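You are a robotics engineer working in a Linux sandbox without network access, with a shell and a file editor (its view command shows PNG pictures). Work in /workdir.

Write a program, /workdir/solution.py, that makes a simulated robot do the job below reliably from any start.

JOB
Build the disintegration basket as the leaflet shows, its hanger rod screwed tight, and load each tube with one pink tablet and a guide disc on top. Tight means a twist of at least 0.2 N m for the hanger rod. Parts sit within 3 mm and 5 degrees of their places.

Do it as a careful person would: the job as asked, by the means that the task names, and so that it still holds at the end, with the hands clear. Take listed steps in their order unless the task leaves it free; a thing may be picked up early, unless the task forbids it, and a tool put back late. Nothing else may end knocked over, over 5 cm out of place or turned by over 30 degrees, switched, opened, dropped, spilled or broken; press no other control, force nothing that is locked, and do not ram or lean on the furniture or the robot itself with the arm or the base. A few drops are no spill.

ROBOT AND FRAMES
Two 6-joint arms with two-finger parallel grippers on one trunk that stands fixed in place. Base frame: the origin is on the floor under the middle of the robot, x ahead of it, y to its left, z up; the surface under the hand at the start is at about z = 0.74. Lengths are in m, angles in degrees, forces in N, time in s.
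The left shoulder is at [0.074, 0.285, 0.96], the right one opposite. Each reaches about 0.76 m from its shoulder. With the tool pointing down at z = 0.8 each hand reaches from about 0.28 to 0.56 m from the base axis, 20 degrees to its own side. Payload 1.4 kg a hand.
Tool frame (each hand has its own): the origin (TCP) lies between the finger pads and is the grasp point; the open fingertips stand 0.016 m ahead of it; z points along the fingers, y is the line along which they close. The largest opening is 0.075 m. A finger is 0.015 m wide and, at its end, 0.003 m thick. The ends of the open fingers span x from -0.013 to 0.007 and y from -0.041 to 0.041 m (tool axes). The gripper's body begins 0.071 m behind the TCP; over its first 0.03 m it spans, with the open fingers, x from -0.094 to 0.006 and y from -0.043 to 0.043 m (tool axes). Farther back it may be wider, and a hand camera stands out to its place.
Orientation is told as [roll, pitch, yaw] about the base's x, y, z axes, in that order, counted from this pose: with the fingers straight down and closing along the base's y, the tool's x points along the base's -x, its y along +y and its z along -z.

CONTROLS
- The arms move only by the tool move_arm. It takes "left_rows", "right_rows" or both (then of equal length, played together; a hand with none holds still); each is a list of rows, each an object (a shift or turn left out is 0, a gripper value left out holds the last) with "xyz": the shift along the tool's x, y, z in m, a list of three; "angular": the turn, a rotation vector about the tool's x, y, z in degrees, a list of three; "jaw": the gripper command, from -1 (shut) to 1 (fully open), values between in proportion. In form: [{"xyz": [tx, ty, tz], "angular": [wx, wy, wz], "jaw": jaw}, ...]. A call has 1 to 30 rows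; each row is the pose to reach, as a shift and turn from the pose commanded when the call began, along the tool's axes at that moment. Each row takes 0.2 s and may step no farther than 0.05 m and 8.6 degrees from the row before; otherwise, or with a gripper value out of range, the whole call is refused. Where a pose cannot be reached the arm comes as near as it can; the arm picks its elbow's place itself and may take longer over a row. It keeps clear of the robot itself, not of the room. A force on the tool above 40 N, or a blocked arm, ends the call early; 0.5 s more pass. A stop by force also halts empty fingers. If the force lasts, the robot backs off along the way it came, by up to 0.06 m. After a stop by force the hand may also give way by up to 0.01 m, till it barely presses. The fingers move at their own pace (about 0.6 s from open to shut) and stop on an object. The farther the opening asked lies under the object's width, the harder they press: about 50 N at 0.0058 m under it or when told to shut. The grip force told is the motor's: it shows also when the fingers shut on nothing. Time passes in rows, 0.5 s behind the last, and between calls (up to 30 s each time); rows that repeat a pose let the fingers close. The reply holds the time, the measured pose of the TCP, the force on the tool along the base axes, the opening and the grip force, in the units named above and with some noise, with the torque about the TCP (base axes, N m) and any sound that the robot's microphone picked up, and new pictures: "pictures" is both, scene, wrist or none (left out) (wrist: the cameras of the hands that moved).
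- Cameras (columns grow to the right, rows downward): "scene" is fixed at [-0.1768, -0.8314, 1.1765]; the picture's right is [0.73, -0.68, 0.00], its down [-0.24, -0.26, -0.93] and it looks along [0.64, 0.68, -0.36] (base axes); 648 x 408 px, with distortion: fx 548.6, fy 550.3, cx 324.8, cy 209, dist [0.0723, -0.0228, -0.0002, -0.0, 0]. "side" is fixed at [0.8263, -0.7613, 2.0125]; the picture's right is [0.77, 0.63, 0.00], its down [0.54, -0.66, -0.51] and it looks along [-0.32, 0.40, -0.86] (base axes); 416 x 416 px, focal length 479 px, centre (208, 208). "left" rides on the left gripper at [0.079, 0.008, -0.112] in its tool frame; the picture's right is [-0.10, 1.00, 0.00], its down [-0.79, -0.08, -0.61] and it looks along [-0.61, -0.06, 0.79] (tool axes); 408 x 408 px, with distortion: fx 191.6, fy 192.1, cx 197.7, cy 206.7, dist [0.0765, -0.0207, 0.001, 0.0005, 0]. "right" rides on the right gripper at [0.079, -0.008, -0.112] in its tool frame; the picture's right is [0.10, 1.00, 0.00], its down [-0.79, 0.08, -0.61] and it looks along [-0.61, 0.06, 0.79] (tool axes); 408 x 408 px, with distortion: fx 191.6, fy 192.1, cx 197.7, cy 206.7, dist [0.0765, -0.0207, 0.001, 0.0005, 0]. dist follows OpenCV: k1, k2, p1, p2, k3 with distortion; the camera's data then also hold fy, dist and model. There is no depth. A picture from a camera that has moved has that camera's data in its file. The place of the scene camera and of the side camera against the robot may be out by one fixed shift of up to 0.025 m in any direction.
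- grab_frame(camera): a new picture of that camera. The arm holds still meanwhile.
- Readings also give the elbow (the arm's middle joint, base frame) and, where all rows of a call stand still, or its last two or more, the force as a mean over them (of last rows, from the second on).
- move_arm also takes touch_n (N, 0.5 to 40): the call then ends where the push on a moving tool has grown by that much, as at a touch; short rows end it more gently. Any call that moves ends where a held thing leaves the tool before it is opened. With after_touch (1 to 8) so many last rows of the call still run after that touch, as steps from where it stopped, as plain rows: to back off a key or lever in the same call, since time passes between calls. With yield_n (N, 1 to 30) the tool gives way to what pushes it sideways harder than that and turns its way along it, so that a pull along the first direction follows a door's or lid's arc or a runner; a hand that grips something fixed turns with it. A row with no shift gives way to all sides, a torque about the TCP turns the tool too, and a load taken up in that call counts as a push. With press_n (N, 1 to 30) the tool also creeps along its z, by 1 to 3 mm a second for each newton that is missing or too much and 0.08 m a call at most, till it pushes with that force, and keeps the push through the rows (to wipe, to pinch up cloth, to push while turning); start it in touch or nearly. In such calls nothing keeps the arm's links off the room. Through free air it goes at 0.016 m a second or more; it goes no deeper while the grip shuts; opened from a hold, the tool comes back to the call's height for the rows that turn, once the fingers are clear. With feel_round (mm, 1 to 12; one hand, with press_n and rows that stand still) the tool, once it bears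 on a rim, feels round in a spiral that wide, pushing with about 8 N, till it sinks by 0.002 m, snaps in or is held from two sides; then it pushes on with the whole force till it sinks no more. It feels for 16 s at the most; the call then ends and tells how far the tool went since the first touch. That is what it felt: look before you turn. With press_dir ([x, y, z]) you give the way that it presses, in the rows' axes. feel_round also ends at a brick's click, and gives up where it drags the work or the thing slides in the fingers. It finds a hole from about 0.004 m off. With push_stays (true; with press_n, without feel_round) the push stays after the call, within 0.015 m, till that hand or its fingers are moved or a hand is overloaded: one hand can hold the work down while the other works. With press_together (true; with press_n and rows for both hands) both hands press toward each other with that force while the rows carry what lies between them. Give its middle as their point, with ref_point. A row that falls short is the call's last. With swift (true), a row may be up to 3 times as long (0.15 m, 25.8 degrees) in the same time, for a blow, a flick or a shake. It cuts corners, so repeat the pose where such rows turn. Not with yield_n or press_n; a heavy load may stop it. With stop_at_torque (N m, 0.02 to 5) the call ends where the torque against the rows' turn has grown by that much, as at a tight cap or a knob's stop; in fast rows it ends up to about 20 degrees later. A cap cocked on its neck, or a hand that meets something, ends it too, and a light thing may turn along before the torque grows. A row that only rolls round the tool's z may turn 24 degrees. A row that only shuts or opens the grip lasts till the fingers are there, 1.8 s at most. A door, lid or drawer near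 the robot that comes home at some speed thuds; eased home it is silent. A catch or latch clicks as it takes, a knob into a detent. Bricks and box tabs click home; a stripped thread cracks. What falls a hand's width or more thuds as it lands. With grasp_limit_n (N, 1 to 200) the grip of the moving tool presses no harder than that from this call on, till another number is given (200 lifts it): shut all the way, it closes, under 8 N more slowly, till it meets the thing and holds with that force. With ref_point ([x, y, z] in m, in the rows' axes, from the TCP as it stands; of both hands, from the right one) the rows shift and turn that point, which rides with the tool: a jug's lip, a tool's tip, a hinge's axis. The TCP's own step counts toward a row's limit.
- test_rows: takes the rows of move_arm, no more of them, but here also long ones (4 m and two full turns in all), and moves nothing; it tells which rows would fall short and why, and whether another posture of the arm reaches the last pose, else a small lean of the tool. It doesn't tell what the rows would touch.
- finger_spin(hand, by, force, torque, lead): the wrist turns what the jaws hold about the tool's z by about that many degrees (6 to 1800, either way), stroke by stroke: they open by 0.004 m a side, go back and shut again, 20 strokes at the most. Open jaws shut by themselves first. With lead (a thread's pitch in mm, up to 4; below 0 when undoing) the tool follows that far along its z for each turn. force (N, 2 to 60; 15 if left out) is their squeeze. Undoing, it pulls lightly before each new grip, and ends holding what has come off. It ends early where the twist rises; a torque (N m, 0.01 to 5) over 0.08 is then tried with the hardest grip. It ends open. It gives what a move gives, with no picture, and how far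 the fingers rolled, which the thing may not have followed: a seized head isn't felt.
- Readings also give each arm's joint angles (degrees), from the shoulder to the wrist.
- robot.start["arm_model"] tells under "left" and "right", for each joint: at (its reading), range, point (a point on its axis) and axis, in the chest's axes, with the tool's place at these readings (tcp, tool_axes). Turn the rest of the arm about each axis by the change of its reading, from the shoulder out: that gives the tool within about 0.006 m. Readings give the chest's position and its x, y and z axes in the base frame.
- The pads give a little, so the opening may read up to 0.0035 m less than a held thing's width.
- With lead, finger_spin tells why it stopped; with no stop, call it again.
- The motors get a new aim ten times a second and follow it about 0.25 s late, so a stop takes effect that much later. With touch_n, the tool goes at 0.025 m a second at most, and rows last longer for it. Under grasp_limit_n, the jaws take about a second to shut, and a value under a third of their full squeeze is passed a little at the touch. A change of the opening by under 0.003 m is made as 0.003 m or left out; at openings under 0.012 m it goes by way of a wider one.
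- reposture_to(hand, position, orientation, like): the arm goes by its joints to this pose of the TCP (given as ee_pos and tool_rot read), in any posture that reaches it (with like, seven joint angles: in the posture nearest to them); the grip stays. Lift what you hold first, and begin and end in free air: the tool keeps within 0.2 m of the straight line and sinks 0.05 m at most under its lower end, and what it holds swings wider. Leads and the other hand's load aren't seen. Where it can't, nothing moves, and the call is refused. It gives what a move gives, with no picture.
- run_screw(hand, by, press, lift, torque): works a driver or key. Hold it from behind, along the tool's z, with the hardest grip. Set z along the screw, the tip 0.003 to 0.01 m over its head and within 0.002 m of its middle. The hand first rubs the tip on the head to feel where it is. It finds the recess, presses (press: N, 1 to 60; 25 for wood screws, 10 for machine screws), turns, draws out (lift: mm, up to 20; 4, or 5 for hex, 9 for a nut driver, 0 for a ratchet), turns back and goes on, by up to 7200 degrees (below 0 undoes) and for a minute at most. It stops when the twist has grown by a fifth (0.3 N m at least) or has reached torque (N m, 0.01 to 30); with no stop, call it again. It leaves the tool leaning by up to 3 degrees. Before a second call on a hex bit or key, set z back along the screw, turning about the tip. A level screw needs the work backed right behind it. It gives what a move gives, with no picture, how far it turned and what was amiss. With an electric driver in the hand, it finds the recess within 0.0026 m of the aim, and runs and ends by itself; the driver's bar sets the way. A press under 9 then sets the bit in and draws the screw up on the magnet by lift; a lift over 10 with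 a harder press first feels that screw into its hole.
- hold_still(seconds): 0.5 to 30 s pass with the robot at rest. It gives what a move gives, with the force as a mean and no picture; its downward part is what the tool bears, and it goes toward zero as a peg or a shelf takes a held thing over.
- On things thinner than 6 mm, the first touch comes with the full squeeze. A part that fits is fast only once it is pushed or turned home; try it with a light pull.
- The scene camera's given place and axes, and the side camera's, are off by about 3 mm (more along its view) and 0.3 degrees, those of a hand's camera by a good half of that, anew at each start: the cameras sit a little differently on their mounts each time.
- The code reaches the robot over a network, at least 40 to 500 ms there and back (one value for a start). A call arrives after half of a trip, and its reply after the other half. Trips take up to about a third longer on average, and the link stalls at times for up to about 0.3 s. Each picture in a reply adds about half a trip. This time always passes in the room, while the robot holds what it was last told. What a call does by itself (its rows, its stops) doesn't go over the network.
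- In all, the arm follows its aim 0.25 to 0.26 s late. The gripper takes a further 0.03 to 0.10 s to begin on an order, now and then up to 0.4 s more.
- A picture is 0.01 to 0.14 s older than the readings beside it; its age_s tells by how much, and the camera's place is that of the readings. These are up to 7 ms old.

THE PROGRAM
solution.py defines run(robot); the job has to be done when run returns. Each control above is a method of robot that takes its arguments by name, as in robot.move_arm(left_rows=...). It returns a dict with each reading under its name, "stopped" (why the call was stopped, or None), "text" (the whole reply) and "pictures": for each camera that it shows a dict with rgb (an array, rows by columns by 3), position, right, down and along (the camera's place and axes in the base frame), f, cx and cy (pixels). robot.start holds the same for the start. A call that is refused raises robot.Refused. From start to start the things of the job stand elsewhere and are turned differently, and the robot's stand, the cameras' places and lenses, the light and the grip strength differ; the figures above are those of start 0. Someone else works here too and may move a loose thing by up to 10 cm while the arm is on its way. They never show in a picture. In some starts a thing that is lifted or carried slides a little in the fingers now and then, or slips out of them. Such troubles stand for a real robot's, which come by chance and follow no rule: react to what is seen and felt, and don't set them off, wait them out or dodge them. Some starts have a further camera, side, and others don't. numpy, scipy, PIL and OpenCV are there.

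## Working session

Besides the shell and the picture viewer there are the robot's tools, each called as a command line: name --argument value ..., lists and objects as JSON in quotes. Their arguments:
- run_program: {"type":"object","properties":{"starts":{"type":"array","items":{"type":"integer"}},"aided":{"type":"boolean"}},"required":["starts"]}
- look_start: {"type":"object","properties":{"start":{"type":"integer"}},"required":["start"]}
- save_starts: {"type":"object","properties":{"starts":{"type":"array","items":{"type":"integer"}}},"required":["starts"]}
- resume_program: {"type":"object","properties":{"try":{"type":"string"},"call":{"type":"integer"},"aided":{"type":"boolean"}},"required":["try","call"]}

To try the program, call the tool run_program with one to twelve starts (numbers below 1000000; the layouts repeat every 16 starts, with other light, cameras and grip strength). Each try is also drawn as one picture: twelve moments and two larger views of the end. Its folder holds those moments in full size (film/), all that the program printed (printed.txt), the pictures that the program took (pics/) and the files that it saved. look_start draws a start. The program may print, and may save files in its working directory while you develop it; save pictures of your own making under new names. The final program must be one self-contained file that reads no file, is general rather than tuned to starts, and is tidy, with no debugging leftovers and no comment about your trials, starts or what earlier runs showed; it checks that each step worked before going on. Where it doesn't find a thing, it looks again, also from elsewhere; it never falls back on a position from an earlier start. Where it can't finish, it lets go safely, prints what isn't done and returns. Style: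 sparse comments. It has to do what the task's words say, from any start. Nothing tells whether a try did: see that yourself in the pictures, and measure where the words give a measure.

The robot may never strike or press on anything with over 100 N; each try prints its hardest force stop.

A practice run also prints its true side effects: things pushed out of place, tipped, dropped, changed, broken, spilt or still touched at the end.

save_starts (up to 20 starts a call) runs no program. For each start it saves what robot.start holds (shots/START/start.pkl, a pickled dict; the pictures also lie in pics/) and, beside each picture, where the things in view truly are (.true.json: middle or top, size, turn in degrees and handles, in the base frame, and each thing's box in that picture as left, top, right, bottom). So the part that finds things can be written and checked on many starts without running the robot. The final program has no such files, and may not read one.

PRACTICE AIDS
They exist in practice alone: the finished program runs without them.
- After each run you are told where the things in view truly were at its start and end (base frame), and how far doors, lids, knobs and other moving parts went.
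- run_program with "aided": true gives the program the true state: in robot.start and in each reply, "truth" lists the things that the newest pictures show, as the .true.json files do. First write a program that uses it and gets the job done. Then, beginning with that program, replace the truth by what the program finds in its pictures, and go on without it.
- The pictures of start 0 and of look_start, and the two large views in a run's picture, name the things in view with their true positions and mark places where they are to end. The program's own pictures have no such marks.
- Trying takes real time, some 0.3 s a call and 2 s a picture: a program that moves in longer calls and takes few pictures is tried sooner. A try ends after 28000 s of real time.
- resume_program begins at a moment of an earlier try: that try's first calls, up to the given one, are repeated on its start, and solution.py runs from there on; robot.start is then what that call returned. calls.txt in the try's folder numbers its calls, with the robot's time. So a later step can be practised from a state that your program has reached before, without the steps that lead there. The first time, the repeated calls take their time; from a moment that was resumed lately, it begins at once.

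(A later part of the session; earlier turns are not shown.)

```bash
cd /workdir; ./d.sh 053 | cut -c1-220 | head -80; wc -l src/*.py; ls runs 2>/dev/null | tail -3; cat d.sh
```

```text
053_start137
SETBACK the right arm was stopped: stopped in row 6 (right hand): the force on the tool passed its limit at 40
SETBACK the disc was missed call 687
 | 3 L0)  | 3 L0) t5.1 ....e-0.5  | 2 L30) t3.0 ..e-0.6  | 0 L0) t0.3 ..e-1.6  | 1 L30) t2.9 ..e0.7  | 4 L10) t3.8 .....e-1.1  | 5 L15) t6.9 .....e-0.2 
053_start138
 | 3 L0) t1.2 ..e0.4  | 2 L30) t2.7 ..e0.2  | 1 L30) t3.4 ..e-0.8  | 4 L15) t5.0 .....e0.4  | 5 L20) t2.2 ..e0.4  | 0 L18) t2.8 ..e0.6 
053_start139
 | 2 L30) t3.1 ..e0.3  | 3 L0) t1.1 ..e0.2  | 1 L30) t6.5 ..e0.1  | 4 L15) t2.0 ..e0.1  | 5 L20) t2.1 ..e0.5  | 0 L15) t1.0 ..e0.7 
053_start142
 | 2 L30) t3.9 ..e-0.2  | 1 L30) t3.1 ..e-0.8  | 3 L0) t4.9 .....e1.5  | 0 L30) t4.1 ..e-2.1  | 5 L23) t5.8 ....e0.9  | 4 L28) t0.9 ..e-1.4 
053_start143
SETBACK the tube does not go in call 410
SETBACK the tube is not where it was call 583
SETBACK the left arm was stopped: stopped in row 12 (left hand): the held thing left the tool; the commanded p
SETBACK no tube is in sight call 726
SETBACK no tube is in sight call 760
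SETBACK no tube is in sight call 795
SETBACK no tube is in sight call 828
SETBACK no tube is in sight call 863

053_start149
FETCH tablet [ 713.3  -256.58  743.17] None call 55
DRAG tablet [ 713.3  -256.58  743.17] 0 inf ()
DRAG tablet [475.38 -58.91 743.03] 78 6.479481085872944 ('right', array([-16.67,  24.94,   0.  ]), array([ 26.
FETCH tablet [475.38 -58.91 743.03] None call 55
FETCH tablet [ 713.66 -256.24  743.02] None call 89
DRAG tablet [ 713.66 -256.24  743.02] 0 inf ()
DRAG tablet [474.5  -82.72 743.12] 78 6.14629850970896 ('right', array([-16.67,  24.94,   0.  ]), array([ 29.6
FETCH tablet [474.5  -82.72 743.12] None call 89
FETCH tablet [ 713.99 -257.03  743.18] None call 139
DRAG tablet [ 713.99 -257.03  743.18] 0 inf ()
DRAG tablet [476.55 -82.59 743.22] 57 6.576368520027145 ('right', array([-16.67,  24.94,   0.  ]), array([ 24.
FETCH tablet [476.55 -82.59 743.22] None call 139
FETCH tablet [ 713.95 -256.05  743.19] None call 167
DRAG tablet [ 713.95 -256.05  743.19] 0 inf ()
DRAG tablet [ 476.44 -106.29  743.16] 54 6.663854209316261 ('right', array([-16.67,  24.94,   0.  ]), array([2
FETCH tablet [ 476.44 -106.29  743.16] None call 167
FETCH tablet [ 713.24 -255.74  743.04] None call 197
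DRAG tablet [ 713.24 -255.74  743.04] 0 inf ()
FETCH tablet [ 713.24 -255.74  743.04] None call 236
DRAG tablet [ 713.24 -255.74  743.04] 0 inf ()
FETCH tube [738.8  157.18 752.84] ('left', 15.1, 49, 42) call 236
FETCH tablet [ 713.24 -255.74  743.04] None call 258
DRAG tablet [ 713.24 -255.74  743.04] 0 inf ()
FETCH tablet [ 713.24 -255.74  743.04] None call 302
DRAG tablet [ 713.24 -255.74  743.04] 0 inf ()
FETCH tablet [ 713.24 -255.74  743.04] None call 333
DRAG tablet [ 713.24 -255.74  743.04] 0 inf ()
FETCH tablet [ 713.24 -255.74  743.04] None call 363
DRAG tablet [ 713.24 -255.74  743.04] 0 inf ()
FETCH tablet [ 713.24 -255.74  743.04] None call 400
DRAG tablet [ 713.24 -255.74  743.04] 10 11.613737738188666 ('right', array([-11.71,  58.85,   0.  ]), array([
FETCH tablet [ 714.   -256.19  743.1 ] ('right', 14.4, 42, 42) call 849
 | 2 L30) t5.7 ....e0.9  | 1 L30) t3.8 .....e0.7  | 3 L32) t3.6 ....e1.1  | 5 L30) t2.3 ....e0.9  | 0 L30) t6.1 ....e0.5  | 4 L32) t2.2 ..e0.8 
    81 src/dev.py
   192 src/p1_base.py
   308 src/p2_view.py
   223 src/p3_arm.py
    98 src/p4_calib.py
   198 src/p5_find.py
   262 src/p6_plan.py
   276 src/p7_site.py
   231 src/p8_hand.py
   440 src/p9_job.py
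     8 src/x_1.py
    20 src/x_2.py
    36 src/x_3.py
    36 src/x_4.py
    21 src/x_5.py
    39 src/x_cal.py
    31 src/x_cam.py
     6 src/x_disc.py
    28 src/x_moved.py
     8 src/x_rod.py
    20 src/x_survey.py
    37 src/x_trouble.py
    11 src/z_run.py
  2610 total
053_start142
053_start143
053_start149
#!/bin/bash
# d.sh run: setbacks and disc summary
for r in runs/$1*; do echo ${r#runs/}; grep -E "SETB|FETCH|DRAG|  hole|  wipe" $r/dbg.txt | cut -c1-${2:-110}
grep -E "^DISC|touch|stir|eased" -h $r/dbg.txt | awk '/DISC/{printf " | %s L%s ", $2,$(NF-2)} /touch|eased/{match($0,/\] -?[0-9.]+ \[/); printf "%s%s ", substr($1,1,1), substr($0,RSTART+2,RLENGTH-4)} /stir/{printf "."} END{print ""}'; done
```

```bash
cd /workdir; cat src/p9_job.py
```

```text
# ---------------------------------------------------------------- the job

RISE = {TUBE: 0.09, LID: 0.025, ROD: 0.1, TABLET: 0.04, DISC: 0.035}
SEAT_GAPE = 6 * MM
STROKE_STEP = 5 * DEG
MOST_STROKES, MOST_WIPES, MOST_EARLY_DRAGS, MOST_STEPS, MOST_SETBACKS = 30, 8, 5, 90, 12
TIGHT_READING = 0.36  # N m, with up to 0.1 of joint friction in it


class Job(Hands):
    def __init__(self, robot):
        super().__init__(robot)
        self.tight, self.drags, self.doubts = False, 0, []

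    @property
    def mishaps(self):
        return Setback, self.robot.Refused, ValueError, cv2.error

    def seat(self, kind, k, solids):
        pose = self.base @ SEATS[kind][k]
        gape, sight_cost = (2 * MM, 3) if kind is DISC else (SEAT_GAPE, 0)
        return Goal(kind, pose, solids, RISE[kind], gape, sight_cost, self.failures_of(kind, pose[:3, 3]), 75.5 * DEG)

    def order_pockets(self):
        """Leaves those pockets till last that can be reached between their neighbours."""
        left, order = list(self.empty[TUBE]), []
        while left:
            def cost(k):
                others = [solid for j in left if j != k for solid in TUBE.solids(self.base @ SEATS[TUBE][j])]
                return min(self.seat(TUBE, k, self.fixed + others).table(arm)[0].min() for arm in self.arms)
            order.insert(0, min(left, key=cost))
            left.remove(order[0])
        self.empty[TUBE] = order

    @staticmethod
    def displacement(view, shape, pose, room, name, least=0.35):
        """How something shows displaced from where the calibration has it."""
        fit = Fit([view], shape, pose, room)
        print('  ' + name, round(fit.quality, 2), fit.count, (fit.place - pose[:3, 3]) * 1e3, untwist(fit.pose @ inv(pose))[3:] / DEG)  #D
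        if fit.quality < least:
            raise Setback(f'the {name} is not in its place')
        return fit.pose @ inv(pose)

    def see_base(self, view):
        with suppress(Setback):
            return self.displacement(view, lambda eye: base_shape(eye, HOLES[self.empty[TUBE]]), self.base, slack(2, 2, 0.3, 0.3), 'lower plate')
        return np.eye(4)

    def see_lid(self, view):
        return self.displacement(view, lid_shape, self.base @ SEATS[LID][0], slack(2, 1, 0.3, 1), 'top plate', 0.15)

    def start(self, thing):
        kind = thing.kind
        return Goal(kind, thing.pose, self.solids(thing), kind.lift, GAPE, 2, self.failures_of(kind, thing.place))

    def rests(self, kind, solids):
        return [] if kind is ROD else rests_for(kind, free_spots(self.arms, solids, self.base), solids)

    def is_wedged(self, thing):
        """Whether a tablet is too near a wall to lie flat."""
        walls = [solid for solid in self.fixed if solid.pose[2, 3] + solid.half[2] > thing.place[2]]
        return thing.kind is TABLET and any(solid.distance(thing.place) < TABLET_R + 0.5 * MM for solid in walls)

    def fetch(self, thing):
        """Brings a thing to a better place, in an unusual grip or by dragging it. Tells whether there was a way."""
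        start, tries = self.start(thing), self.failures_of(thing.kind, thing.place)
        drag = self.plan_drag(thing, start.solids) if self.is_wedged(thing) or tries % 3 == 0 else None
        leg = None if drag else odd_leg(self.arms, start, self.rests(start.kind, start.solids), np.random.default_rng(len(self.failures)))
        print('FETCH', thing.kind.name, thing.place * 1e3, leg and (leg.arm.side, round(float(leg.cost), 1), round(np.arccos(-leg.pick[2, 2]) / DEG), round(np.arccos(-leg.place[2, 2]) / DEG)), 'call', self.robot.n)  #D
        if leg:
            self.pick(thing, leg)
            self.set_down(leg)
            return True
        drag = self.plan_drag(thing, start.solids) if drag is None else drag
        if drag:
            self.drags += 1
            self.drag(thing, *drag)
            self.look_round()
        return bool(drag)

    def in_lee(self):
        """The things that had better be taken before the basket stands in the way."""
        for thing in self.loose[::-1]:
            if thing.in_lee is None:
                parts = (TUBE,) if thing.kind in (TUBE, LID) else (TUBE, LID, ROD)
                basket = [solid for kind in parts for seat in SEATS[kind] for solid in kind.solids(self.base @ seat)]
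                thing.in_lee = thing.kind is not ROD and self.awkwardness(thing.kind, thing.pose, self.fixed + self.fences + basket) > 14
        return [thing for thing in self.loose[::-1] if thing.in_lee and thing.merit > 0.35 and self.failures_of(thing.kind, thing.place) < 2]

    def is_hemmed_in(self, thing):
        """Whether a thing gets much easier to take once other loose things are gone."""
        now, alone = (self.awkwardness(thing.kind, thing.pose, solids) for solids in (self.solids(thing), self.fixed + self.fences))
        return now > alone + 3

    def fit_next(self, kind):
        """Takes the handiest thing of a kind to a seat, or as far as one grip allows."""
        things = [thing for thing in self.loose if thing.kind is kind]
        for thing in self.in_lee() if kind is TUBE and self.drags < MOST_EARLY_DRAGS else []:
            if thing.kind is not TUBE:
                self.failures.append((thing.kind, thing.place))
                if self.fetch(thing):
                    return
                self.failures.pop()
            elif not self.is_hemmed_in(thing):
                things = [thing]
                break
        if not things:
            self.failures.append((None, np.zeros(3)))
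            raise Setback(f'no {kind.name} is in sight')
        solids = self.solids()
        seats = {self.seat(kind, k, solids): k for k in self.empty[kind][:1 if kind is TUBE else 6]}
        failures = {thing: self.failures_of(kind, thing.place) for thing in things}
        starts = {self.start(thing): thing for thing in things}
        start, end = min(itertools.product(starts, seats),
                         key=lambda pair: (min(best_leg(self.arms, *pair).cost, 30) + 5 * max(failures[starts[pair[0]]] - 1, 0)
                                           + 30 * (starts[pair[0]].merit < 0.35) - 30 * self.on_base(starts[pair[0]].place)))
        thing = starts[start]
        self.failures.append((kind, thing.place))
        leg = first_leg(self.arms, start, end, self.rests(start.kind, start.solids))
        print(kind.name.upper(), seats[end], thing.place * 1e3, leg and (leg.arm.side, round(float(leg.cost), 1), leg.end is end, round(np.arccos(-leg.pick[2, 2]) / DEG), round(np.arccos(-leg.place[2, 2]) / DEG)), 'call', self.robot.n)  #D
        if leg is None or failures[thing] % 3 == 2 or (self.is_wedged(thing) and failures[thing] < 2):
            if self.fetch(thing):
                return
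            if leg is None:
                raise Setback(f'the {kind.name} cannot be reached')
        self.pick(thing, leg)
        if leg.end is not end:
            return self.set_down(leg)
        self.failures[-1] = kind, end.pose[:3, 3]
        {TUBE: self.seat_tube, LID: self.seat_lid, ROD: self.seat_rod, TABLET: self.drop_tablet, DISC: self.drop_disc}[kind](leg)
        if kind in (TABLET, DISC) and not self.holds(kind, seats[end]):
            raise Setback(f'the {kind.name} has missed its tube')
        self.failures.pop()
        self.mark_fitted(kind, seats[end])

    def set_down(self, leg):
        arm = leg.arm
        tool = self.line_up(leg, self.bring(leg), lambda view: np.eye(4), shift(z=5.5 * MM))
        arm.push(tool, arm.pressing(2 * MM) @ shift(z=-2 * MM) @ tool)
        thing = self.let_go(arm, GAPE)
        thing.pose, thing.in_lee = self.on_support(leg.end.pose, thing.kind, 0.012), False
        self.loose.append(thing)

    def seat_tube(self, leg):
        arm = leg.arm
        self.enter(leg, self.see_base, POCKET_DEPTH, POCKET_DEPTH)
        self.let_go(arm, SEAT_GAPE)
        self.robot.tag = 'out'  #D
        self.displacement(arm.look(), rim_shape, leg.end.pose, slack(1.5, 1, 0.01, 0.01), 'tube', 0.5)

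    def seat_lid(self, leg):
        arm = leg.arm
        self.enter(leg, self.see_base, RECESS_DEPTH, RECESS_DEPTH)
        self.let_go(arm, GAPE)
        self.robot.tag = 'out'  #D
        fit = Fit([arm.look()], lid_shape, leg.end.pose, slack(3, 3, 2, 3))
        print('  seated', round(fit.quality, 2), untwist(inv(leg.end.pose) @ fit.pose) / ([MM] * 3 + [DEG] * 3))  #D
        if fit.quality < 0.35 or not self.is_seated(fit.pose):
            raise Setback('the top plate is not seated')

    def lower_rod(self, leg, see_seat, entry):
        """Once the bore guides the rod, it is held lightly, so that it follows and does not bind."""
        arm = leg.arm
        tool = self.enter(leg, see_seat, entry, 8 * MM)
        arm.jaws(0, grasp_limit_n=10)
        height = arm.miss(tool)[2]
        arm.sink(shift(z=height) @ tool, np.linspace(0, height, 9)[1:], 7 * MM)
        print('  stud', arm.miss(tool)[:3] * 1e3, arm.reply[arm.side + '_finger_force'])  #D
        self.let_go(arm, GAPE, 0.03)

    def seat_rod(self, leg):
        self.lower_rod(leg, self.see_lid, ROD_LEN - 4 * MM)

    def plan_stroke(self):
        """The arm and the grips, about the knob's underside, of the best quarter turn clockwise."""
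        knob = Goal(ROD, at(self.base[:3, 3]) @ shift(z=HUB_TOP), self.solids(self.fitted[-1]), 0.04, GAPE)
        strokes = []
        for arm, lean in itertools.product(self.arms, range(10, 55, 5)):
            grips = rot(Z, np.arange(30, -30, -1) * STROKE_STEP) @ grip(lean, 15 * MM)
            costs = knob.judge(arm, knob.pose @ grips) + lean / 30
            strokes += [(costs[k:k + 19].max(), arm, grips[k:k + 19]) for k in range(len(grips) - 18)]
        cost, arm, grips = min(strokes, key=lambda stroke: stroke[0])
        if cost == np.inf:
            raise Setback('the knob cannot be turned')
        return arm, grips

    def plate_turn(self, view):
        """How far the top plate is turned clockwise from its place."""
        seat = self.base @ SEATS[LID][0]
        fits = [Fit([view], lid_shape, seat @ rot(Z, turn * DEG), slack(2, 2, 0.5, 4)) for turn in (0, -7, -14, -21)]
        print('  turn', [(f.count, round(bearing((inv(seat) @ f.pose)[:3, 0]) / DEG, 1)) for f in fits])  #D
        return -bearing((inv(seat) @ max(fits, key=lambda fit: fit.count).pose)[:3, 0])

    def stroke(self, arm, tools):
        """Turns the knob, slowly once it resists, and back if the top plate comes along. Tells whether to go on."""
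        arm.glide(shift(z=-2 * MM) @ tools[1:], pace=0.035, stop_at_torque=0.25)
        for step in range(norm(untwist(inv(tools) @ arm.tool)[:, 3:]).argmin() + 1, len(tools)):
            arm.glide(tools[[step]], look=True)
            torque, turn = arm.reply[arm.side + '_torque'][2], self.plate_turn(arm.look())
            print('  snug', step, torque)  #D
            if turn > 3.5 * DEG:
                arm.glide(tools[[max(step - round(turn / STROKE_STEP), 0)]])
                return False
            if torque > TIGHT_READING:
                self.tight = True
                return False
        return True

    def tighten(self):
        """Turns the knob in quarter turns until the twist is well over what is asked."""
        arm, grips = self.plan_stroke()
        knob = self.base[:3, 3] + [0, 0, HUB_TOP]
        self.robot.tag = 'knob'  #D
        view = self.go(arm, arm.solve(shift(z=0.04) @ at(knob) @ grips[0]), ROD.width + GAPE, look=True)
        tools = at(carry(self.see_lid(view), knob[None])[0]) @ grips
        arm.descend(tools[0], (0.02, 0.008, 0.003))
        for _ in range(MOST_STROKES):
            arm.creep(shift(z=MM) @ tools[0])
            arm.jaws(0, 4, grasp_limit_n=60)
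            felt = arm.opening > 2 * ROD_R + 3 * MM
            go_on = self.grips(arm, ROD) and self.stroke(arm, tools)
            print('STROKE', _, arm.opening, arm.reply[arm.side + '_torque'], arm.miss(tools[0])[2] * 1e3)  #D
            arm.jaws(ROD.width + GAPE)
            if not go_on:
                break
            arm.glide(tools[::-1], pace=0.035)
        arm.take_lead()
        arm.rise(0.04)
        if not felt:
            self.fitted.pop()
            self.empty[ROD].append(0)
        if not self.tight:
            raise Setback('the rod did not come tight')
        self.fitted[-1].pose = at(knob)

    def drop_tablet(self, leg):
        arm = leg.arm
        self.line_up(leg, self.bring(leg), self.see_lid, np.eye(4), 1.5 * MM)
        self.let_go(arm, SEAT_GAPE, 0.025)

    def work_in(self, arm, mouth, plate):
        """Stirs the held disc on the mouth of its hole, pressing ever harder, until the fingertips meet the plate."""
        arm.push(mouth, shift(z=-2 * MM) @ mouth)
        print('  touch', arm.miss(mouth)[:3] * 1e3, round((arm.lowest - plate) * 1e3, 1), self.robot.disc(arm))  #D
        centre = mouth
        for depth in np.array([3, 4, 6, 8, 10, 10]) * MM:
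            miss = arm.miss(mouth)[:3]
            if arm.lowest - plate < 3 * MM:
                centre, radii = at(miss) @ shift(z=-2 * MM) @ mouth, np.linspace(2, 0.7, 12)
            else:
                centre, radii = at(miss * [-0.7, -0.7, 0]) @ centre, np.linspace(1, 2.5, 16)
            arm.stir(arm.pressing(depth) @ centre, radii * MM)
            print('  stir', arm.miss(mouth)[:3] * 1e3, round((arm.lowest - plate) * 1e3, 1), self.robot.disc(arm), arm.reply[arm.side + '_wrist_force'])  #D
            if depth > 3 * MM and arm.lowest - plate < 0.6 * MM:
                break

    def drop_disc(self, leg):
        """The hole is hardly wider than the disc, which may tumble if it is let go before it is well in.
        Later tries lie nearer or farther, as the camera tells that least well."""
        arm, pose = leg.arm, self.bring(leg)
        away = unit((pose - arm.tool @ arm.mount)[:3, 3] * [1, 1, 0])
        for tries, farther in enumerate(np.array([0, -1.5, 1.5, -3, 3, 0, -1.5, 1.5]) * MM):
            over = at(farther * away) @ shift(z=DISC_THICK / 2)
            home = self.line_up(leg, pose, self.see_lid, shift(z=4 * MM) @ over)
            mouth, plate = over @ home, (home @ arm.hold)[2, 3]
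            self.work_in(arm, mouth, plate)
            if arm.lowest - plate < (1.2 + 0.15 * tries) * MM:
                arm.push(arm.pressing(3 * MM) @ at(arm.miss(mouth)[:3]) @ mouth)
                print('  eased', arm.miss(mouth)[:3] * 1e3, round((arm.lowest - plate) * 1e3, 1), self.robot.disc(arm))  #D
                self.let_go(arm, 3.5 * MM, 0.025)
                return
            arm.rise(0.012)
        raise Setback('the disc does not go in')

    def wipe(self, hole, disc, depth):
        """Presses the shut fingertips on a disc that has stuck in the mouth of its hole, and strokes it toward its high side."""
        goal = Goal(DISC, hole @ shift(z=-DISC_THICK / 2), self.solids(), 0.031, -DISC.width)
        grips = np.array([tip_grip(lean, DISC_THICK / 2 + 4 * MM) for lean in LEANS])
        cost, arm, tool = min(((cost + lean / 20 + 2 * (arm is not self.active), arm, tool)
                               for arm in self.arms for cost, tool, lean in zip(*goal.options(arm, grips), LEANS)), key=lambda option: option[0])
        if cost == np.inf:
            raise Setback('a hole cannot be reached')
        self.robot.tag = 'wipe'  #D
        view = self.go(arm, arm.solve(shift(z=0.03) @ tool), 0, look=True)
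        uphill = -unit(disc[:3, 2] * [1, 1, 0])
        top = carry(disc, BORES[:1])[0] - hole[:3, 3]
        start = self.see_lid(view) @ at(top + 4 * MM * uphill) @ shift(z=-4 * MM) @ tool
        arm.descend(start, (0.015, 0.009, 0.006))
        arm.settle(shift(z=0.006) @ start, MM, 2)
        arm.push(start, *[at(way * MM * uphill) @ arm.pressing(min(way / 3, 1) * depth) @ start for way in range(12)])
        print('  wipe', arm.miss(start)[:3] * 1e3, uphill, arm.reply[arm.side + '_wrist_force'])  #D
        arm.rise(0.02)

    def view_down(self, hole, change=0):
        """A picture from straight over a hole, in a posture that differs from the present one by about so much."""
        random = np.random.default_rng(len(self.failures))
        height, spin, aside, nod = random.uniform([0.09, -np.pi, -0.5, -0.6], [0.2, np.pi, 0.5, -0.3], (8000, 4)).T
        cameras = hole @ shift(z=height) @ rot(X, np.pi) @ rot(Z, spin) @ rot(Y, aside) @ rot(X, nod)
        options = []
        for arm in self.arms:
            joints = arm.solve(cameras @ inv(arm.mount), 5 * DEG)
            costs = abs(norm(joints - arm.joints) - change) + 10 * height + stretch_cost(joints) + 3 * (arm is not self.active)
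            best = np.argsort(costs)[:min(400, np.isfinite(costs).sum())]
            gaps = np.maximum(self.room(arm, joints[best], self.solids(), 0), 1e-4)
            options += [(costs[k] + 0.1 / gap, arm, joints[k]) for k, gap in zip(best, gaps) if gap > 0.015]
        if not options:
            raise Setback('a tube cannot be looked into')
        _, arm, joints = min(options, key=lambda option: option[0])
        self.robot.tag = 'down'  #D
        return self.go(arm, joints, 0, look=True)

    def uppermost(self, k):
        """The kind of part that shows at the bottom of a tube, if any. A disc that sticks in the mouth is freed first."""
        hole = self.base @ shift(z=LID_TOP) @ at(HOLES[k])
        u, v = grid(*[np.arange(-10, 11) * MM] * 2)
        bottom = np.c_[u, v, 0 * u][np.hypot(u, v) <= 10 * MM]
        wipes, unclear = 0, 0
        while unclear < 2:
            view = self.view_down(hole, unclear * 90 * DEG)
            mouth = self.see_lid(view) @ hole
            tablet_top = mouth @ shift(z=TABLET_THICK - POCKET_DEPTH - LID_TOP)
            pink = np.quantile(sample(view.pink / (view.grey + 0.05), view.pixel(carry(tablet_top, bottom))), 0.88)
            disc, stuck = match_bores(view, mouth @ shift(z=-3 * MM), np.diag(slack(0.4, 1, 14, 0.01)))
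            flat = match_bores(view, tablet_top @ shift(z=DISC_THICK / 2), np.diag(slack(1, 2, 3, 0.01)))[1]
            print('  DOWN', k, round(pink, 2), round(flat, 2), round(stuck, 2), round(np.arccos(disc[2, 2]) / DEG), (view.eye - hole[:3, 3]) * 1e3, [(t['name'][-6:], t['centre'][2], t['tilt']) for t in view.arm.reply.get('truth', []) if t['name'][-4:] in ('disc', 'blet') and norm(t['centre'][:2] - hole[:2, 3]) < 0.018])  #D
            if pink > 0.25:
                return TABLET
            if flat > 0.15 and stuck < 0.3:
                return DISC
            if stuck < 0.15:
                unclear += 1
            elif wipes < MOST_WIPES:
                self.wipe(hole, hole @ inv(mouth) @ disc, min(5 + 4 * wipes, 21) * MM)
                wipes += 1
            else:
                raise Setback('a disc sticks in its hole')

    def holds(self, kind, k):
        """Whether a tube holds its tablet, or its disc."""
        uppermost = self.uppermost(k)
        if kind is DISC and uppermost is None:
            self.doubts.append('a disc that may not lie flat on its tablet')
            return True
        return uppermost is kind

    @property
    def kind(self):
        """The kind of part whose turn it is."""
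        return next((kind for kind in SEATS if self.empty[kind] or (kind is ROD and not self.tight)), None)

    def empty_hand(self):
        """Draws the working hand back, and sets down what it still holds."""
        arm = self.active
        if arm is None:
            return
        if arm.held and not self.grips(arm, arm.held.kind):
            if arm.held.kind is ROD and self.on_base(arm.tool[:3, 3]):
                self.mark_fitted(ROD, 0)  # it may have dropped into the bore; tighten() will feel that
            arm.held = None
        with suppress(Setback):
            arm.rise(0.09 if arm.held and arm.held.kind is ROD else 0.03)
        if arm.held:
            kind, solids = arm.held.kind, self.solids()
            origin = Goal(kind, self.rod_in_holder if kind is ROD else arm.held.pose, solids, kind.lift, GAPE)
            options = [(*rest.options(arm, inv(arm.hold)[None]), rest) for rest in [origin] + self.rests(kind, solids)]
            _, tools, rest = min(options, key=lambda option: option[0][0] + 20 * (option[2] is origin))
            leg = SimpleNamespace(arm=arm, place=tools[0], end=rest)
            if kind is ROD:
                self.lower_rod(leg, lambda view: np.eye(4), HOLDER[2] - HOLDER_FLOOR)
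            else:
                self.set_down(leg)

    def set_up(self):
        for arm in self.arms:
            arm.travel([arm.station(*PARK)], opening=0)
        self.look_round(self.calibrate(self.survey(SURVEY)), furnish=True)
        self.order_pockets()

    def find_strays(self, kind):
        """The tablets or discs that have come to lie on the top plate."""
        top = self.base @ shift(z=LID_TOP)
        views = [self.view_down(top @ at(hole)) for hole in HOLES[::2]]
        if kind is TABLET:
            fits = find_tablets(Plan(views, self.base, -0.07, 0.07, 0.07), top[2, 3])
            finds = [(at([*fit.place[:2], top[2, 3] + kind.top]), fit.quality) for fit in fits if abs(fit.place[2] - top[2, 3]) < 0.012]
        else:
            guesses = top @ rot(Z, np.arange(24) * 15 * DEG) @ shift(0.034, 0, kind.top)
            finds = [match_bores(view, guess, np.diag(slack(6, 1, 8, 0.01)))
                     for view in views for guess in guesses if norm((guess[:3, 3] - view.eye)[:2]) < 0.036]
            finds = [find for find in finds if norm(carry(top, HOLES)[:, :2] - find[0][:2, 3]).min() > 3.5 * MM]
        print('  strays', [((pose[:3, 3] * 1e3).round(), round(np.arccos(pose[2, 2]) / DEG), round(merit, 2)) for pose, merit in sorted(finds, key=lambda find: -find[1])[:4]])  #D
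        finds = [Thing(kind, pose) for pose, merit in sorted(finds, key=lambda find: -find[1]) if merit > 0.35 and self.on_base(pose[:3, 3])]
        return finds[:1]

    def recover(self):
        """Finds out anew where things are; a missing tablet or disc may have fallen onto the top plate or into a tube."""
        self.empty_hand()
        self.look_round()
        kind = self.kind
        if kind in (TABLET, DISC):
            if self.in_sight(kind) < len(self.empty[kind]):
                self.loose += self.find_strays(kind)
            for k in list(self.empty[kind]):
                if self.in_sight(kind) < len(self.empty[kind]) and self.holds(kind, k):
                    self.mark_fitted(kind, k)

    def work(self):
        upset, setbacks = False, 0
        for _ in range(MOST_STEPS):
            if self.kind is None or setbacks > MOST_SETBACKS:
                break
            self.robot.dump(self)  #D
            kind, undone = self.kind, self.undone()
            try:
                if upset:
                    self.recover()
                elif self.empty[kind]:
                    self.fit_next(kind)
                else:
                    self.tighten()
                upset = kind is TUBE and self.kind is LID
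            except self.mishaps as setback:
                if not isinstance(setback, Setback): _tb.print_exc(file=_sys.stdout)  #D
                print('SETBACK', setback, 'call', self.robot.n)  #D
                self.robot.setback()  #D
                upset, setbacks = True, setbacks + 1
            setbacks *= undone == self.undone()

    def finish(self):
        with suppress(*self.mishaps):
            self.empty_hand()
        with suppress(*self.mishaps):
            if self.active:
                self.park()

    def undone(self):
        tasks = [f'{count} x {kind.name} to be put in' for kind, count in self.wanted.items() if count]
        return tasks + ['the rod to be screwed tight'] * (not self.tight) + self.doubts
```

```bash
cd /workdir; grep -n "" runs/053_start143/dbg.txt | sed -n '1,400p' | grep -nE "SETB|REST|PICK|FIT|SET|LEG|TUBE|tube" | cut -c1-230 | tail -50
```

```text
36:36:tube [(0.75, 685, 290, 778), (0.69, 595, 216, 778), (0.68, 826, 274, 777), (0.57, 579, 105, 778), (0.52, 735, -152, 778), (0.42, 648, 36, 778), (0.3, 850, 283, 754)]
42:42:TUBE 5 [578.87 104.79 779.  ] ('right', 5.6, True, 45, 45) call 37
45:45:  sight tube 0.64 63 [-0.47 -0.16 -0.59] 2.0
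49:49:  sight tube 0.62 61 [-0.45  0.39 -0.13] 2.5
```

```bash
cd /workdir; grep -nE "SETB|^TUBE|^tube|FETCH" runs/053_start143/dbg.txt | cut -c1-260; python t110.py runs/053_start143 tube 400 900 2>&1 | tail -5; cat t110.py
```

```text
36:tube [(0.75, 685, 290, 778), (0.69, 595, 216, 778), (0.68, 826, 274, 777), (0.57, 579, 105, 778), (0.52, 735, -152, 778), (0.42, 648, 36, 778), (0.3, 850, 283, 754)]
42:TUBE 5 [578.87 104.79 779.  ] ('right', 5.6, True, 45, 45) call 37
574:SETBACK the tube does not go in call 410
610:tube [(0.83, 685, 289, 778), (0.83, 648, 37, 778), (0.76, 595, 216, 778), (0.75, 734, -151, 778), (0.72, 227, -161, 754), (0.7, 825, 275, 777), (0.3, 850, 282, 752)]
616:TUBE 5 [ 226.72 -160.93  752.46] ('right', 5.6, True, 34, 55) call 438
685:TUBE 0 [595.42 216.25 779.  ] ('left', 7.4, True, 50, 50) call 494
752:TUBE 3 [684.88 289.4  778.88] ('left', 5.4, True, 45, 45) call 547
794:TUBE 2 [825.27 274.77 778.85] ('left', 19.3, False, 79, 11) call 581
797:SETBACK the tube is not where it was call 583
821:tube [(0.81, 648, 36, 778), (0.73, 734, -151, 778), (0.66, 825, 274, 778), (0.26, 851, 281, 752)]
827:TUBE 2 [824.85 274.16 778.85] ('left', 20.3, False, 79, 11) call 600
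845:SETBACK the left arm was stopped: stopped in row 12 (left hand): the held thing left the tool; the commanded pose is now the measured one call 618
869:tube [(0.7, 648, 37, 778), (0.68, 735, -151, 777), (0.24, 668, 20, 754), (0.19, 785, -179, 784), (0.16, 769, -150, 784)]
891:tube [(0.7, 648, 37, 778), (0.7, 734, -151, 778)]
897:TUBE 2 [648.37  36.56 778.79] ('left', 6.0, True, 45, 45) call 652
938:TUBE 1 [ 733.91 -151.21  778.8 ] ('right', 9.0, True, 50, 50) call 684
991:SETBACK no tube is in sight call 726
1015:tube [(0.16, 785, -183, 782)]
1037:tube []
1043:SETBACK no tube is in sight call 760
1067:tube []
1089:tube []
1095:SETBACK no tube is in sight call 795
1119:tube [(0.16, 785, -183, 782)]
1141:tube []
1147:SETBACK no tube is in sight call 828
1171:tube []
1193:tube []
1199:SETBACK no tube is in sight call 863
Traceback (most recent call last):
  File "/workdir/t110.py", line 3, in <module>
    d=pickle.load(open(glob.glob(f'runs/{sys.argv[1]}/log.pkl')[0],'rb'));L=d['log'];last=None
                       ~~~~~~~~~~~~~~~~~~~~~~~~~~~~~~~~~~~~~~~~^^^
IndexError: list index out of range
from off import *
import pickle
d=pickle.load(open(glob.glob(f'runs/{sys.argv[1]}/log.pkl')[0],'rb'));L=d['log'];last=None
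for i in range(int(sys.argv[3]),min(int(sys.argv[4]),len(L))):
    n,kw,rep=L[i]
    t=[(t['centre'],t.get('tilt')) for t in rep.get('truth',[]) if sys.argv[2] in t['name']]
    if (t and t!=last) or rep.get('stopped') or len(sys.argv)>5: print(i,n[:4],kw.get('tag'),rep.get('time'),[(s,rep.get(s+'_ee_pos'),rep.get(s+'_width'),rep.get(s+'_finger_force')) for s in('left','right') if s+'_rows' in kw],t,rep.get('sound',''),str(rep.get('stopped') or '')[:60])
    last=t or last
```

```bash
cd /workdir; cat src/p7_site.py
```

```text
# ---------------------------------------------------------------- the workplace

PARK = (-30, 0.2, 1.0, 0)
SURVEY = [(-15, 0.26, 0.98, 0), (12, 0.26, 0.98, 0), (42, 0.26, 0.98, 0),
          (45, 0.44, 0.98, 15), (28, 0.44, 0.98, 15), (10, 0.44, 0.98, 15), (-10, 0.44, 0.98, 15)]
ELSEWHERE = [(0, 0.19, 0.95, -15), (30, 0.19, 0.95, -15), (55, 0.3, 0.98, 0),
             (48, 0.55, 0.97, 32), (34, 0.55, 0.97, 32), (20, 0.55, 0.97, 32), (4, 0.55, 0.97, 32), (-14, 0.55, 0.97, 32)]
OWN_WIDTH = 0.45  # to either side of the stand; what lies farther out is likely somebody else's
AMPLE_ROOM, LEAST_ROOM, DETOUR_COST = 50 * MM, 15 * MM, 0.04
SEATS = {TUBE: at(HOLES) @ shift(z=TUBE_LEN / 2 - POCKET_DEPTH),
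         LID: shift(z=np.array([LID_TOP])),
         ROD: shift(z=np.array([HUB_TOP + 4 * MM])),
         TABLET: at(HOLES) @ shift(z=LID_TOP + 8 * MM),
         DISC: at(HOLES) @ shift(z=LID_TOP + 0.2 * MM)}
FINDERS = {TUBE: find_tubes, LID: find_lid, ROD: find_holder, DISC: find_discs, TABLET: find_tablets}


class Workplace:
    """The arms, and what they have seen of the bench."""

    def __init__(self, robot):
        self.robot = robot
        self.arms = [Arm(robot, side) for side in ('left', 'right')]
        self.active = None
        self.base = None
        self.fixed, self.loose, self.fitted, self.unseated = [], [], [], []
        self.furniture, self.fences, self.holder = [], [], None
        self.empty = {kind: list(range(len(seats))) for kind, seats in SEATS.items()}
        self.failures = []

    @property
    def wanted(self):
        return {kind: len(seats) for kind, seats in self.empty.items()}

    @property
    def rod_in_holder(self):
        return at([*self.holder.place[:2], TABLE + HOLDER_FLOOR + ROD_LEN])

    def failures_of(self, kind, place):
        return sum(other is kind and norm((spot - place)[:2]) < 0.012 for other, spot in self.failures)

    def on_base(self, place):
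        return norm((place - self.base[:3, 3])[:2]) < PLATE_R + 5 * MM

    def on_bench(self, place):
        """Whether a place is well behind the front edge of the bench."""
        return (place - self.base[:3, 3]) @ self.base[:3, 0] > -0.2

    def solids(self, but=None):
        return self.fixed + self.fences + [solid for thing in self.loose + self.fitted if thing is not but for solid in thing.solids]

    def other_hand(self, arm):
        return post(at(self.arms[arm is self.arms[0]].tool[:3, 3] - [0, 0, 0.03]), 0.11, 0.4)

    def room(self, arm, joints, solids, opening, far=0.04):
        frames = [arm.root @ frame for frame in link_frames(joints)]
        riding = np.vstack([hand_balls(opening), arm.load])
        return np.minimum(clearance(solids + BODY, frames[3], riding, far), clearance(solids, frames[1], FOREARM_BALLS, far))

    def go(self, arm, goal, opening=None, look=False):
        """Takes the arm to these joint angles by the one of a few ways that best keeps its distance without much detour."""
        if np.isnan(goal).any():
            raise Setback('out of reach')
        if self.active not in (None, arm):
            self.park()
        self.active = arm
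        solids = self.solids() + [self.other_hand(arm)]
        last_width = arm.opening if opening is None else opening
        widths = max(arm.opening, last_width), last_width

        def raised(q):
            above = arm.solve(shift(z=np.array([0.03, 0.06, 0.1, 0.15])) @ arm.pose(q))
            return [q, *above[~np.isnan(above).any(1)], *(q - np.outer([0.1, 0.2, 0.35, 0.55], [0, 1, 0, 0, 0, 0]))]

        def gaps(joints, widths, far):
            return np.concatenate([self.room(arm, part, solids, width, far) for part, width in zip(np.array_split(joints, len(widths)), widths)])

        def piece(a, b, *widths):
            joints = np.linspace(a, b, int(abs(a - b).max() / 0.025) + 2)
            places, gap = forward(joints)[:, :3, 3], gaps(joints, widths, AMPLE_ROOM)
            steps = np.r_[0, norm(np.diff(places, axis=0))]
            cost = steps @ (DETOUR_COST + (1 - gap / AMPLE_ROOM) ** 2) + MM * steps.any()
            return SimpleNamespace(joints=joints, places=places, gap=gap, steps=steps, cost=cost)

        ups = [piece(arm.joints, q, widths[0]) for q in raised(arm.joints)]
        downs = [piece(q, goal, widths[1]) for q in raised(goal)]
        ends = [(up.cost + down.cost + DETOUR_COST * norm(up.places[-1] - down.places[0]), up, down) for up in ups for down in downs]
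        best = (np.inf,)
        _n = 0  #D
        for least_cost, up, down in sorted(ends, key=lambda pair: pair[0]):
            if least_cost > best[0] - 2 * MM:
                break
            _n += 1  #D
            way = [up] * (up is not ups[0]) + [piece(up.joints[-1], down.joints[0], *widths)] + [down] * (down is not downs[0])
            gap, gone = np.concatenate([part.gap for part in way]), np.concatenate([part.steps for part in way]).cumsum()
            tight = (np.minimum(LEAST_ROOM, np.minimum(gap[0] + 0.1 * gone, gap[-1] + 0.1 * (gone[-1] - gone))) - gap).max()
            cost = sum(part.cost for part in way) + 10 * max(tight, 0) + (tight > 6 * MM)
            best = min(best, (cost, tight, gap, np.vstack([part.joints for part in way])), key=lambda option: option[0])
        _, tight, gap, joints = best
        print('  go', arm.side, _n, round(_ * 1e3), round(tight * 1e3), (arm.pose(goal)[:3, 3] * 1e3).round(), (goal / DEG).round())  #D
        if tight > 6 * MM or gap[-1] < 0:
            raise Setback('no clear way')
        corners = (joints[:, None] == joints).all(-1).sum(1) > 1
        corners[[0, -1]] = True
        arm.travel(eased(joints, np.clip(gaps(joints, widths, 0.08) * np.where(corners, 0.4, 1), 0.015, 0.08)), opening=opening, look=look)
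        arm.check()
        return arm.look() if look else None

    def park(self):
        arm, self.active = self.active, None
        self.go(arm, arm.station(*PARK))
        self.active = None

    def survey(self, stations, aside=0):
        views = []
        for arm in sorted(self.arms, key=lambda arm: arm is not self.active):
            for swing, *rest in stations:
                with suppress(Setback):
                    views.append(self.go(arm, arm.station(swing + aside, *rest), 0, look=True))
        return views

    def calibration_poses(self, arm, view, base, count=6):
        """Postures of wide variety, well above the bench, from which the camera sees the base."""
        random = np.random.default_rng(0)
        places = base[:3, 3] + random.uniform([-0.25, -0.2, 0.14], [0.03, 0.2, 0.3], (40000, 3))
        yaw, lean, roll = random.uniform([-2.5, -1, -0.6], [2.5, 0.6, 0.6], (40000, 3)).T
        tools = at(places) @ rot(Z, yaw) @ rot(Y, lean) @ rot(X, roll) @ DOWN
        q = arm.solve(tools, 6 * DEG)
        seen = carry(inv(tools @ arm.mount), base[None, :3, 3])[:, 0]
        uv = view.image_of(seen) - view.centre
        good = (abs(q[:, 0]) < 1.2) & (norm(seen) < 0.34) & (abs(uv - [0, -105]) < [120, 45]).all(1)
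        q, tools = q[good], tools[good]
        behind = block(base @ shift(x=0.28), 0.4, 2, 1)
        q = q[clearance([block(base, 2, 2, 0.12), behind, *BODY, self.other_hand(arm)], tools, hand_balls(0)[::3]) > 0.01]
        chosen = [arm.joints]
        for _ in range(count if len(q) else 0):
            chosen.append(q[norm((q[:, None] - chosen) * [3, 2, 2, 1, 1, 0.6]).min(1).argmax()])
        return sorted(chosen[1:], key=lambda q: q[5])

    def calibrate(self, views):
        """Finds the base and the errors of the arms. Returns the views with those taken on the way."""
        calibration = Calibration(self.arms, [spot_fingertip([view for view in views if view.arm is arm]) for arm in self.arms])

        def add(view):
            fit = spot_base(view)
            if fit:
                calibration.add(view, fit)
            return view

        for view in views:
            add(view)
        if not calibration.sightings:
            views += map(add, self.survey(ELSEWHERE))
        if not calibration.sightings:
            raise Setback('the lower plate was not found')
        calibration.solve()
        base = calibration.base
        self.fixed = [block(base @ shift(z=-0.02), 0.6, 1.4, 0.13), block(base @ shift(x=0.34), 0.3, 0.7, 0.22)]
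        for arm in self.arms[::-1]:
            own = next(view for view in views if view.arm is arm)
            for q in self.calibration_poses(arm, own, base):
                with suppress(Setback):
                    views.append(add(self.go(arm, q, look=True)))
        calibration.solve()
        print('calibration', len(calibration.sightings), norm(calibration.misses).round(1), calibration.x[:3], [a.offset / DEG for a in self.arms])  #D
        self.calibration = calibration  #D
        self.base = calibration.base
        for view in views:
            view.update()
        balance_colours(views, self.base)
        return views

    def support(self, pose, kind, reach=0.008):
        """How far up a thing has to go to rest on the bench or the furniture; None if that is more than reach either way."""
        lifts = np.arange(-reach, reach, 0.25 * MM)
        balls = kind.balls * [0.25, 0.25, 1, 1] if is_upright(pose) else kind.balls
        free = clearance([solid for solid in self.fixed if solid.bears], shift(z=lifts) @ pose, balls) > 0
        return lifts[free.argmax()] if free.any() and not free[0] else None

    def on_support(self, pose, kind, reach=0.008):
        return shift(z=self.support(pose, kind, reach) or 0) @ pose

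    def across(self, place):
        return (place - self.base[:3, 3]) @ self.base[:3, 1]

    def merit(self, kind, fit):
        """High for a find that is well seen, lies within the job's part of the bench and rests on something."""
        merit = fit.quality - 3 * max(abs(self.across(fit.place)) - OWN_WIDTH, 0) - self.on_base(fit.place)
        if self.furniture and kind is not ROD:
            merit -= 0.3 * (self.support(fit.pose, kind) is None)
            merit -= 0.5 * any(solid.distance(fit.place) < 4 * MM for solid in self.fixed if solid.half[2] > 0.015)
        return merit

    def likeliest(self, kind, fits, count):
        """The best of the finds, without those that repeat a better one; a few more if some are doubtful."""
        things = []
        for thing in sorted((Thing(kind, fit.pose, self.merit(kind, fit)) for fit in fits), key=lambda thing: -thing.merit):
            if thing.merit > 0.15 and all(norm((thing.place - other.place)[:2]) > kind.apart for other in things):
                things.append(thing)
        things.sort(key=lambda thing: 0.1 * self.failures_of(kind, thing.place) - thing.merit)
        return things[:count + 2 * any(thing.merit < 0.35 for thing in things[:count])]

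    def take_stock(self, views, furnish):
        """Finds the things that are still wanted, and if asked also the furniture. Tells whether all were well seen."""
        plan, wanted = Plan(views, self.base, -0.27, 0.36, 0.64), self.wanted
        fits = {kind: FINDERS[kind](plan) for kind, count in wanted.items() if count}
        if furnish:
            self.furniture = []
            things = [thing for kind in fits for thing in self.likeliest(kind, fits[kind], wanted[kind])]
            self.furniture = furniture(plan, self.base, things)
        if ROD in fits and (furnish or self.holder is None or self.failures_of(ROD, self.holder.place)):
            self.holder = next(iter(self.likeliest(ROD, fits[ROD], 1)), self.holder)
        self.fixed = self.furniture + ([Solid(self.holder.pose, HOLDER)] if self.holder else [])
        things = [thing for kind in fits if kind is not ROD for thing in self.likeliest(kind, fits[kind], wanted[kind])]
        for thing in things:
            thing.pose = self.on_support(thing.pose, thing.kind)
        if wanted[ROD] and self.holder:
            things.append(Thing(ROD, self.rod_in_holder, self.holder.merit))
        for kind in fits:  #D
            print(kind.name, [(round(float(f.merit), 2), *(f.place * 1e3).round().astype(int).tolist()) for f in self.likeliest(kind, fits[kind], wanted[kind] + 2)])  #D
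        self.loose = things + self.unseated
        edges = [side * max([OWN_WIDTH + 0.02] + [side * self.across(thing.place) + 0.07 for thing in things]) for side in (-1, 1)]
        self.fences = [block(self.base @ shift(0.1, edge + 0.3 * np.sign(edge), TABLE - PLATE_Z), 0.5, 0.6, 0.12) for edge in edges]
        return all(self.in_sight(kind) >= count for kind, count in wanted.items())

    def in_sight(self, kind):
        return sum(thing.kind is kind and thing.merit > 0.35 for thing in self.loose)

    def look_round(self, views=(), furnish=False):
        """Takes stock of the bench, and looks again from elsewhere if something is missing."""
        aside = 7 * np.sin(2.4 * len(self.failures))
        views = list(views) or self.survey(SURVEY, aside)
        if not views:
            raise Setback('the bench cannot be seen')
        self.check_basket(views)
        if not self.take_stock(views, furnish):
            self.take_stock(views + self.survey(ELSEWHERE, aside), furnish)

    def is_seated(self, lid):
        off = untwist(inv(self.base @ SEATS[LID][0]) @ lid)
        return abs(off[:3]).max() < 3 * MM and norm(off[3:5]) < 2 * DEG and abs(off[5]) < 5 * DEG

    def mark_fitted(self, kind, k):
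        self.empty[kind].remove(k)
        if kind in (TUBE, LID, ROD):
            self.fitted.append(Thing(kind, self.base @ SEATS[kind][k]))

    def check_basket(self, views):
        """A part that slipped from the hand may have fallen onto its seat, and a tube may have been knocked out."""
        def fit(shape, seat, room, reaches=(3, 2, 1.5)):
            return Fit(best_views(views, seat[:3, 3]) or views, shape, seat, room, reaches)

        def was_tried(kind, k):
            return k in self.empty[kind] and self.failures_of(kind, (self.base @ SEATS[kind][k])[:3, 3]) > 0

        self.unseated = []
        if was_tried(LID, 0):
            seat = self.base @ SEATS[LID][0] @ shift(z=2 * MM)
            lid = max((fit(lid_shape, seat @ rot(Z, turn * DEG), slack(5, 3, 3, 6), (6, 4, 3, 2, 1.5)) for turn in (0, -20, 20)),
                      key=lambda lid: lid.quality)
            print('  lid', round(lid.quality, 2), untwist(inv(seat) @ lid.pose) / ([MM] * 3 + [DEG] * 3))  #D
            if lid.quality > 0.65 and self.is_seated(lid.pose):
                self.mark_fitted(LID, 0)
            elif lid.quality > 0.65:
                self.unseated = [Thing(LID, lid.pose)]
        if self.empty[LID] and not self.unseated:
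            for k, seat in enumerate(self.base @ SEATS[TUBE]):
                quality = fit(rim_shape, seat, slack(1, 1, 0.01, 0.01)).quality
                print('  rim', k, round(quality, 2), k in self.empty[TUBE])  #D
                if was_tried(TUBE, k) and quality > 0.6:
                    self.mark_fitted(TUBE, k)
                elif k not in self.empty[TUBE] and quality < 0.3:
                    self.fitted = [tube for tube in self.fitted if norm(tube.place - seat[:3, 3]) > TUBE_R]
                    self.empty[TUBE].append(k)
```

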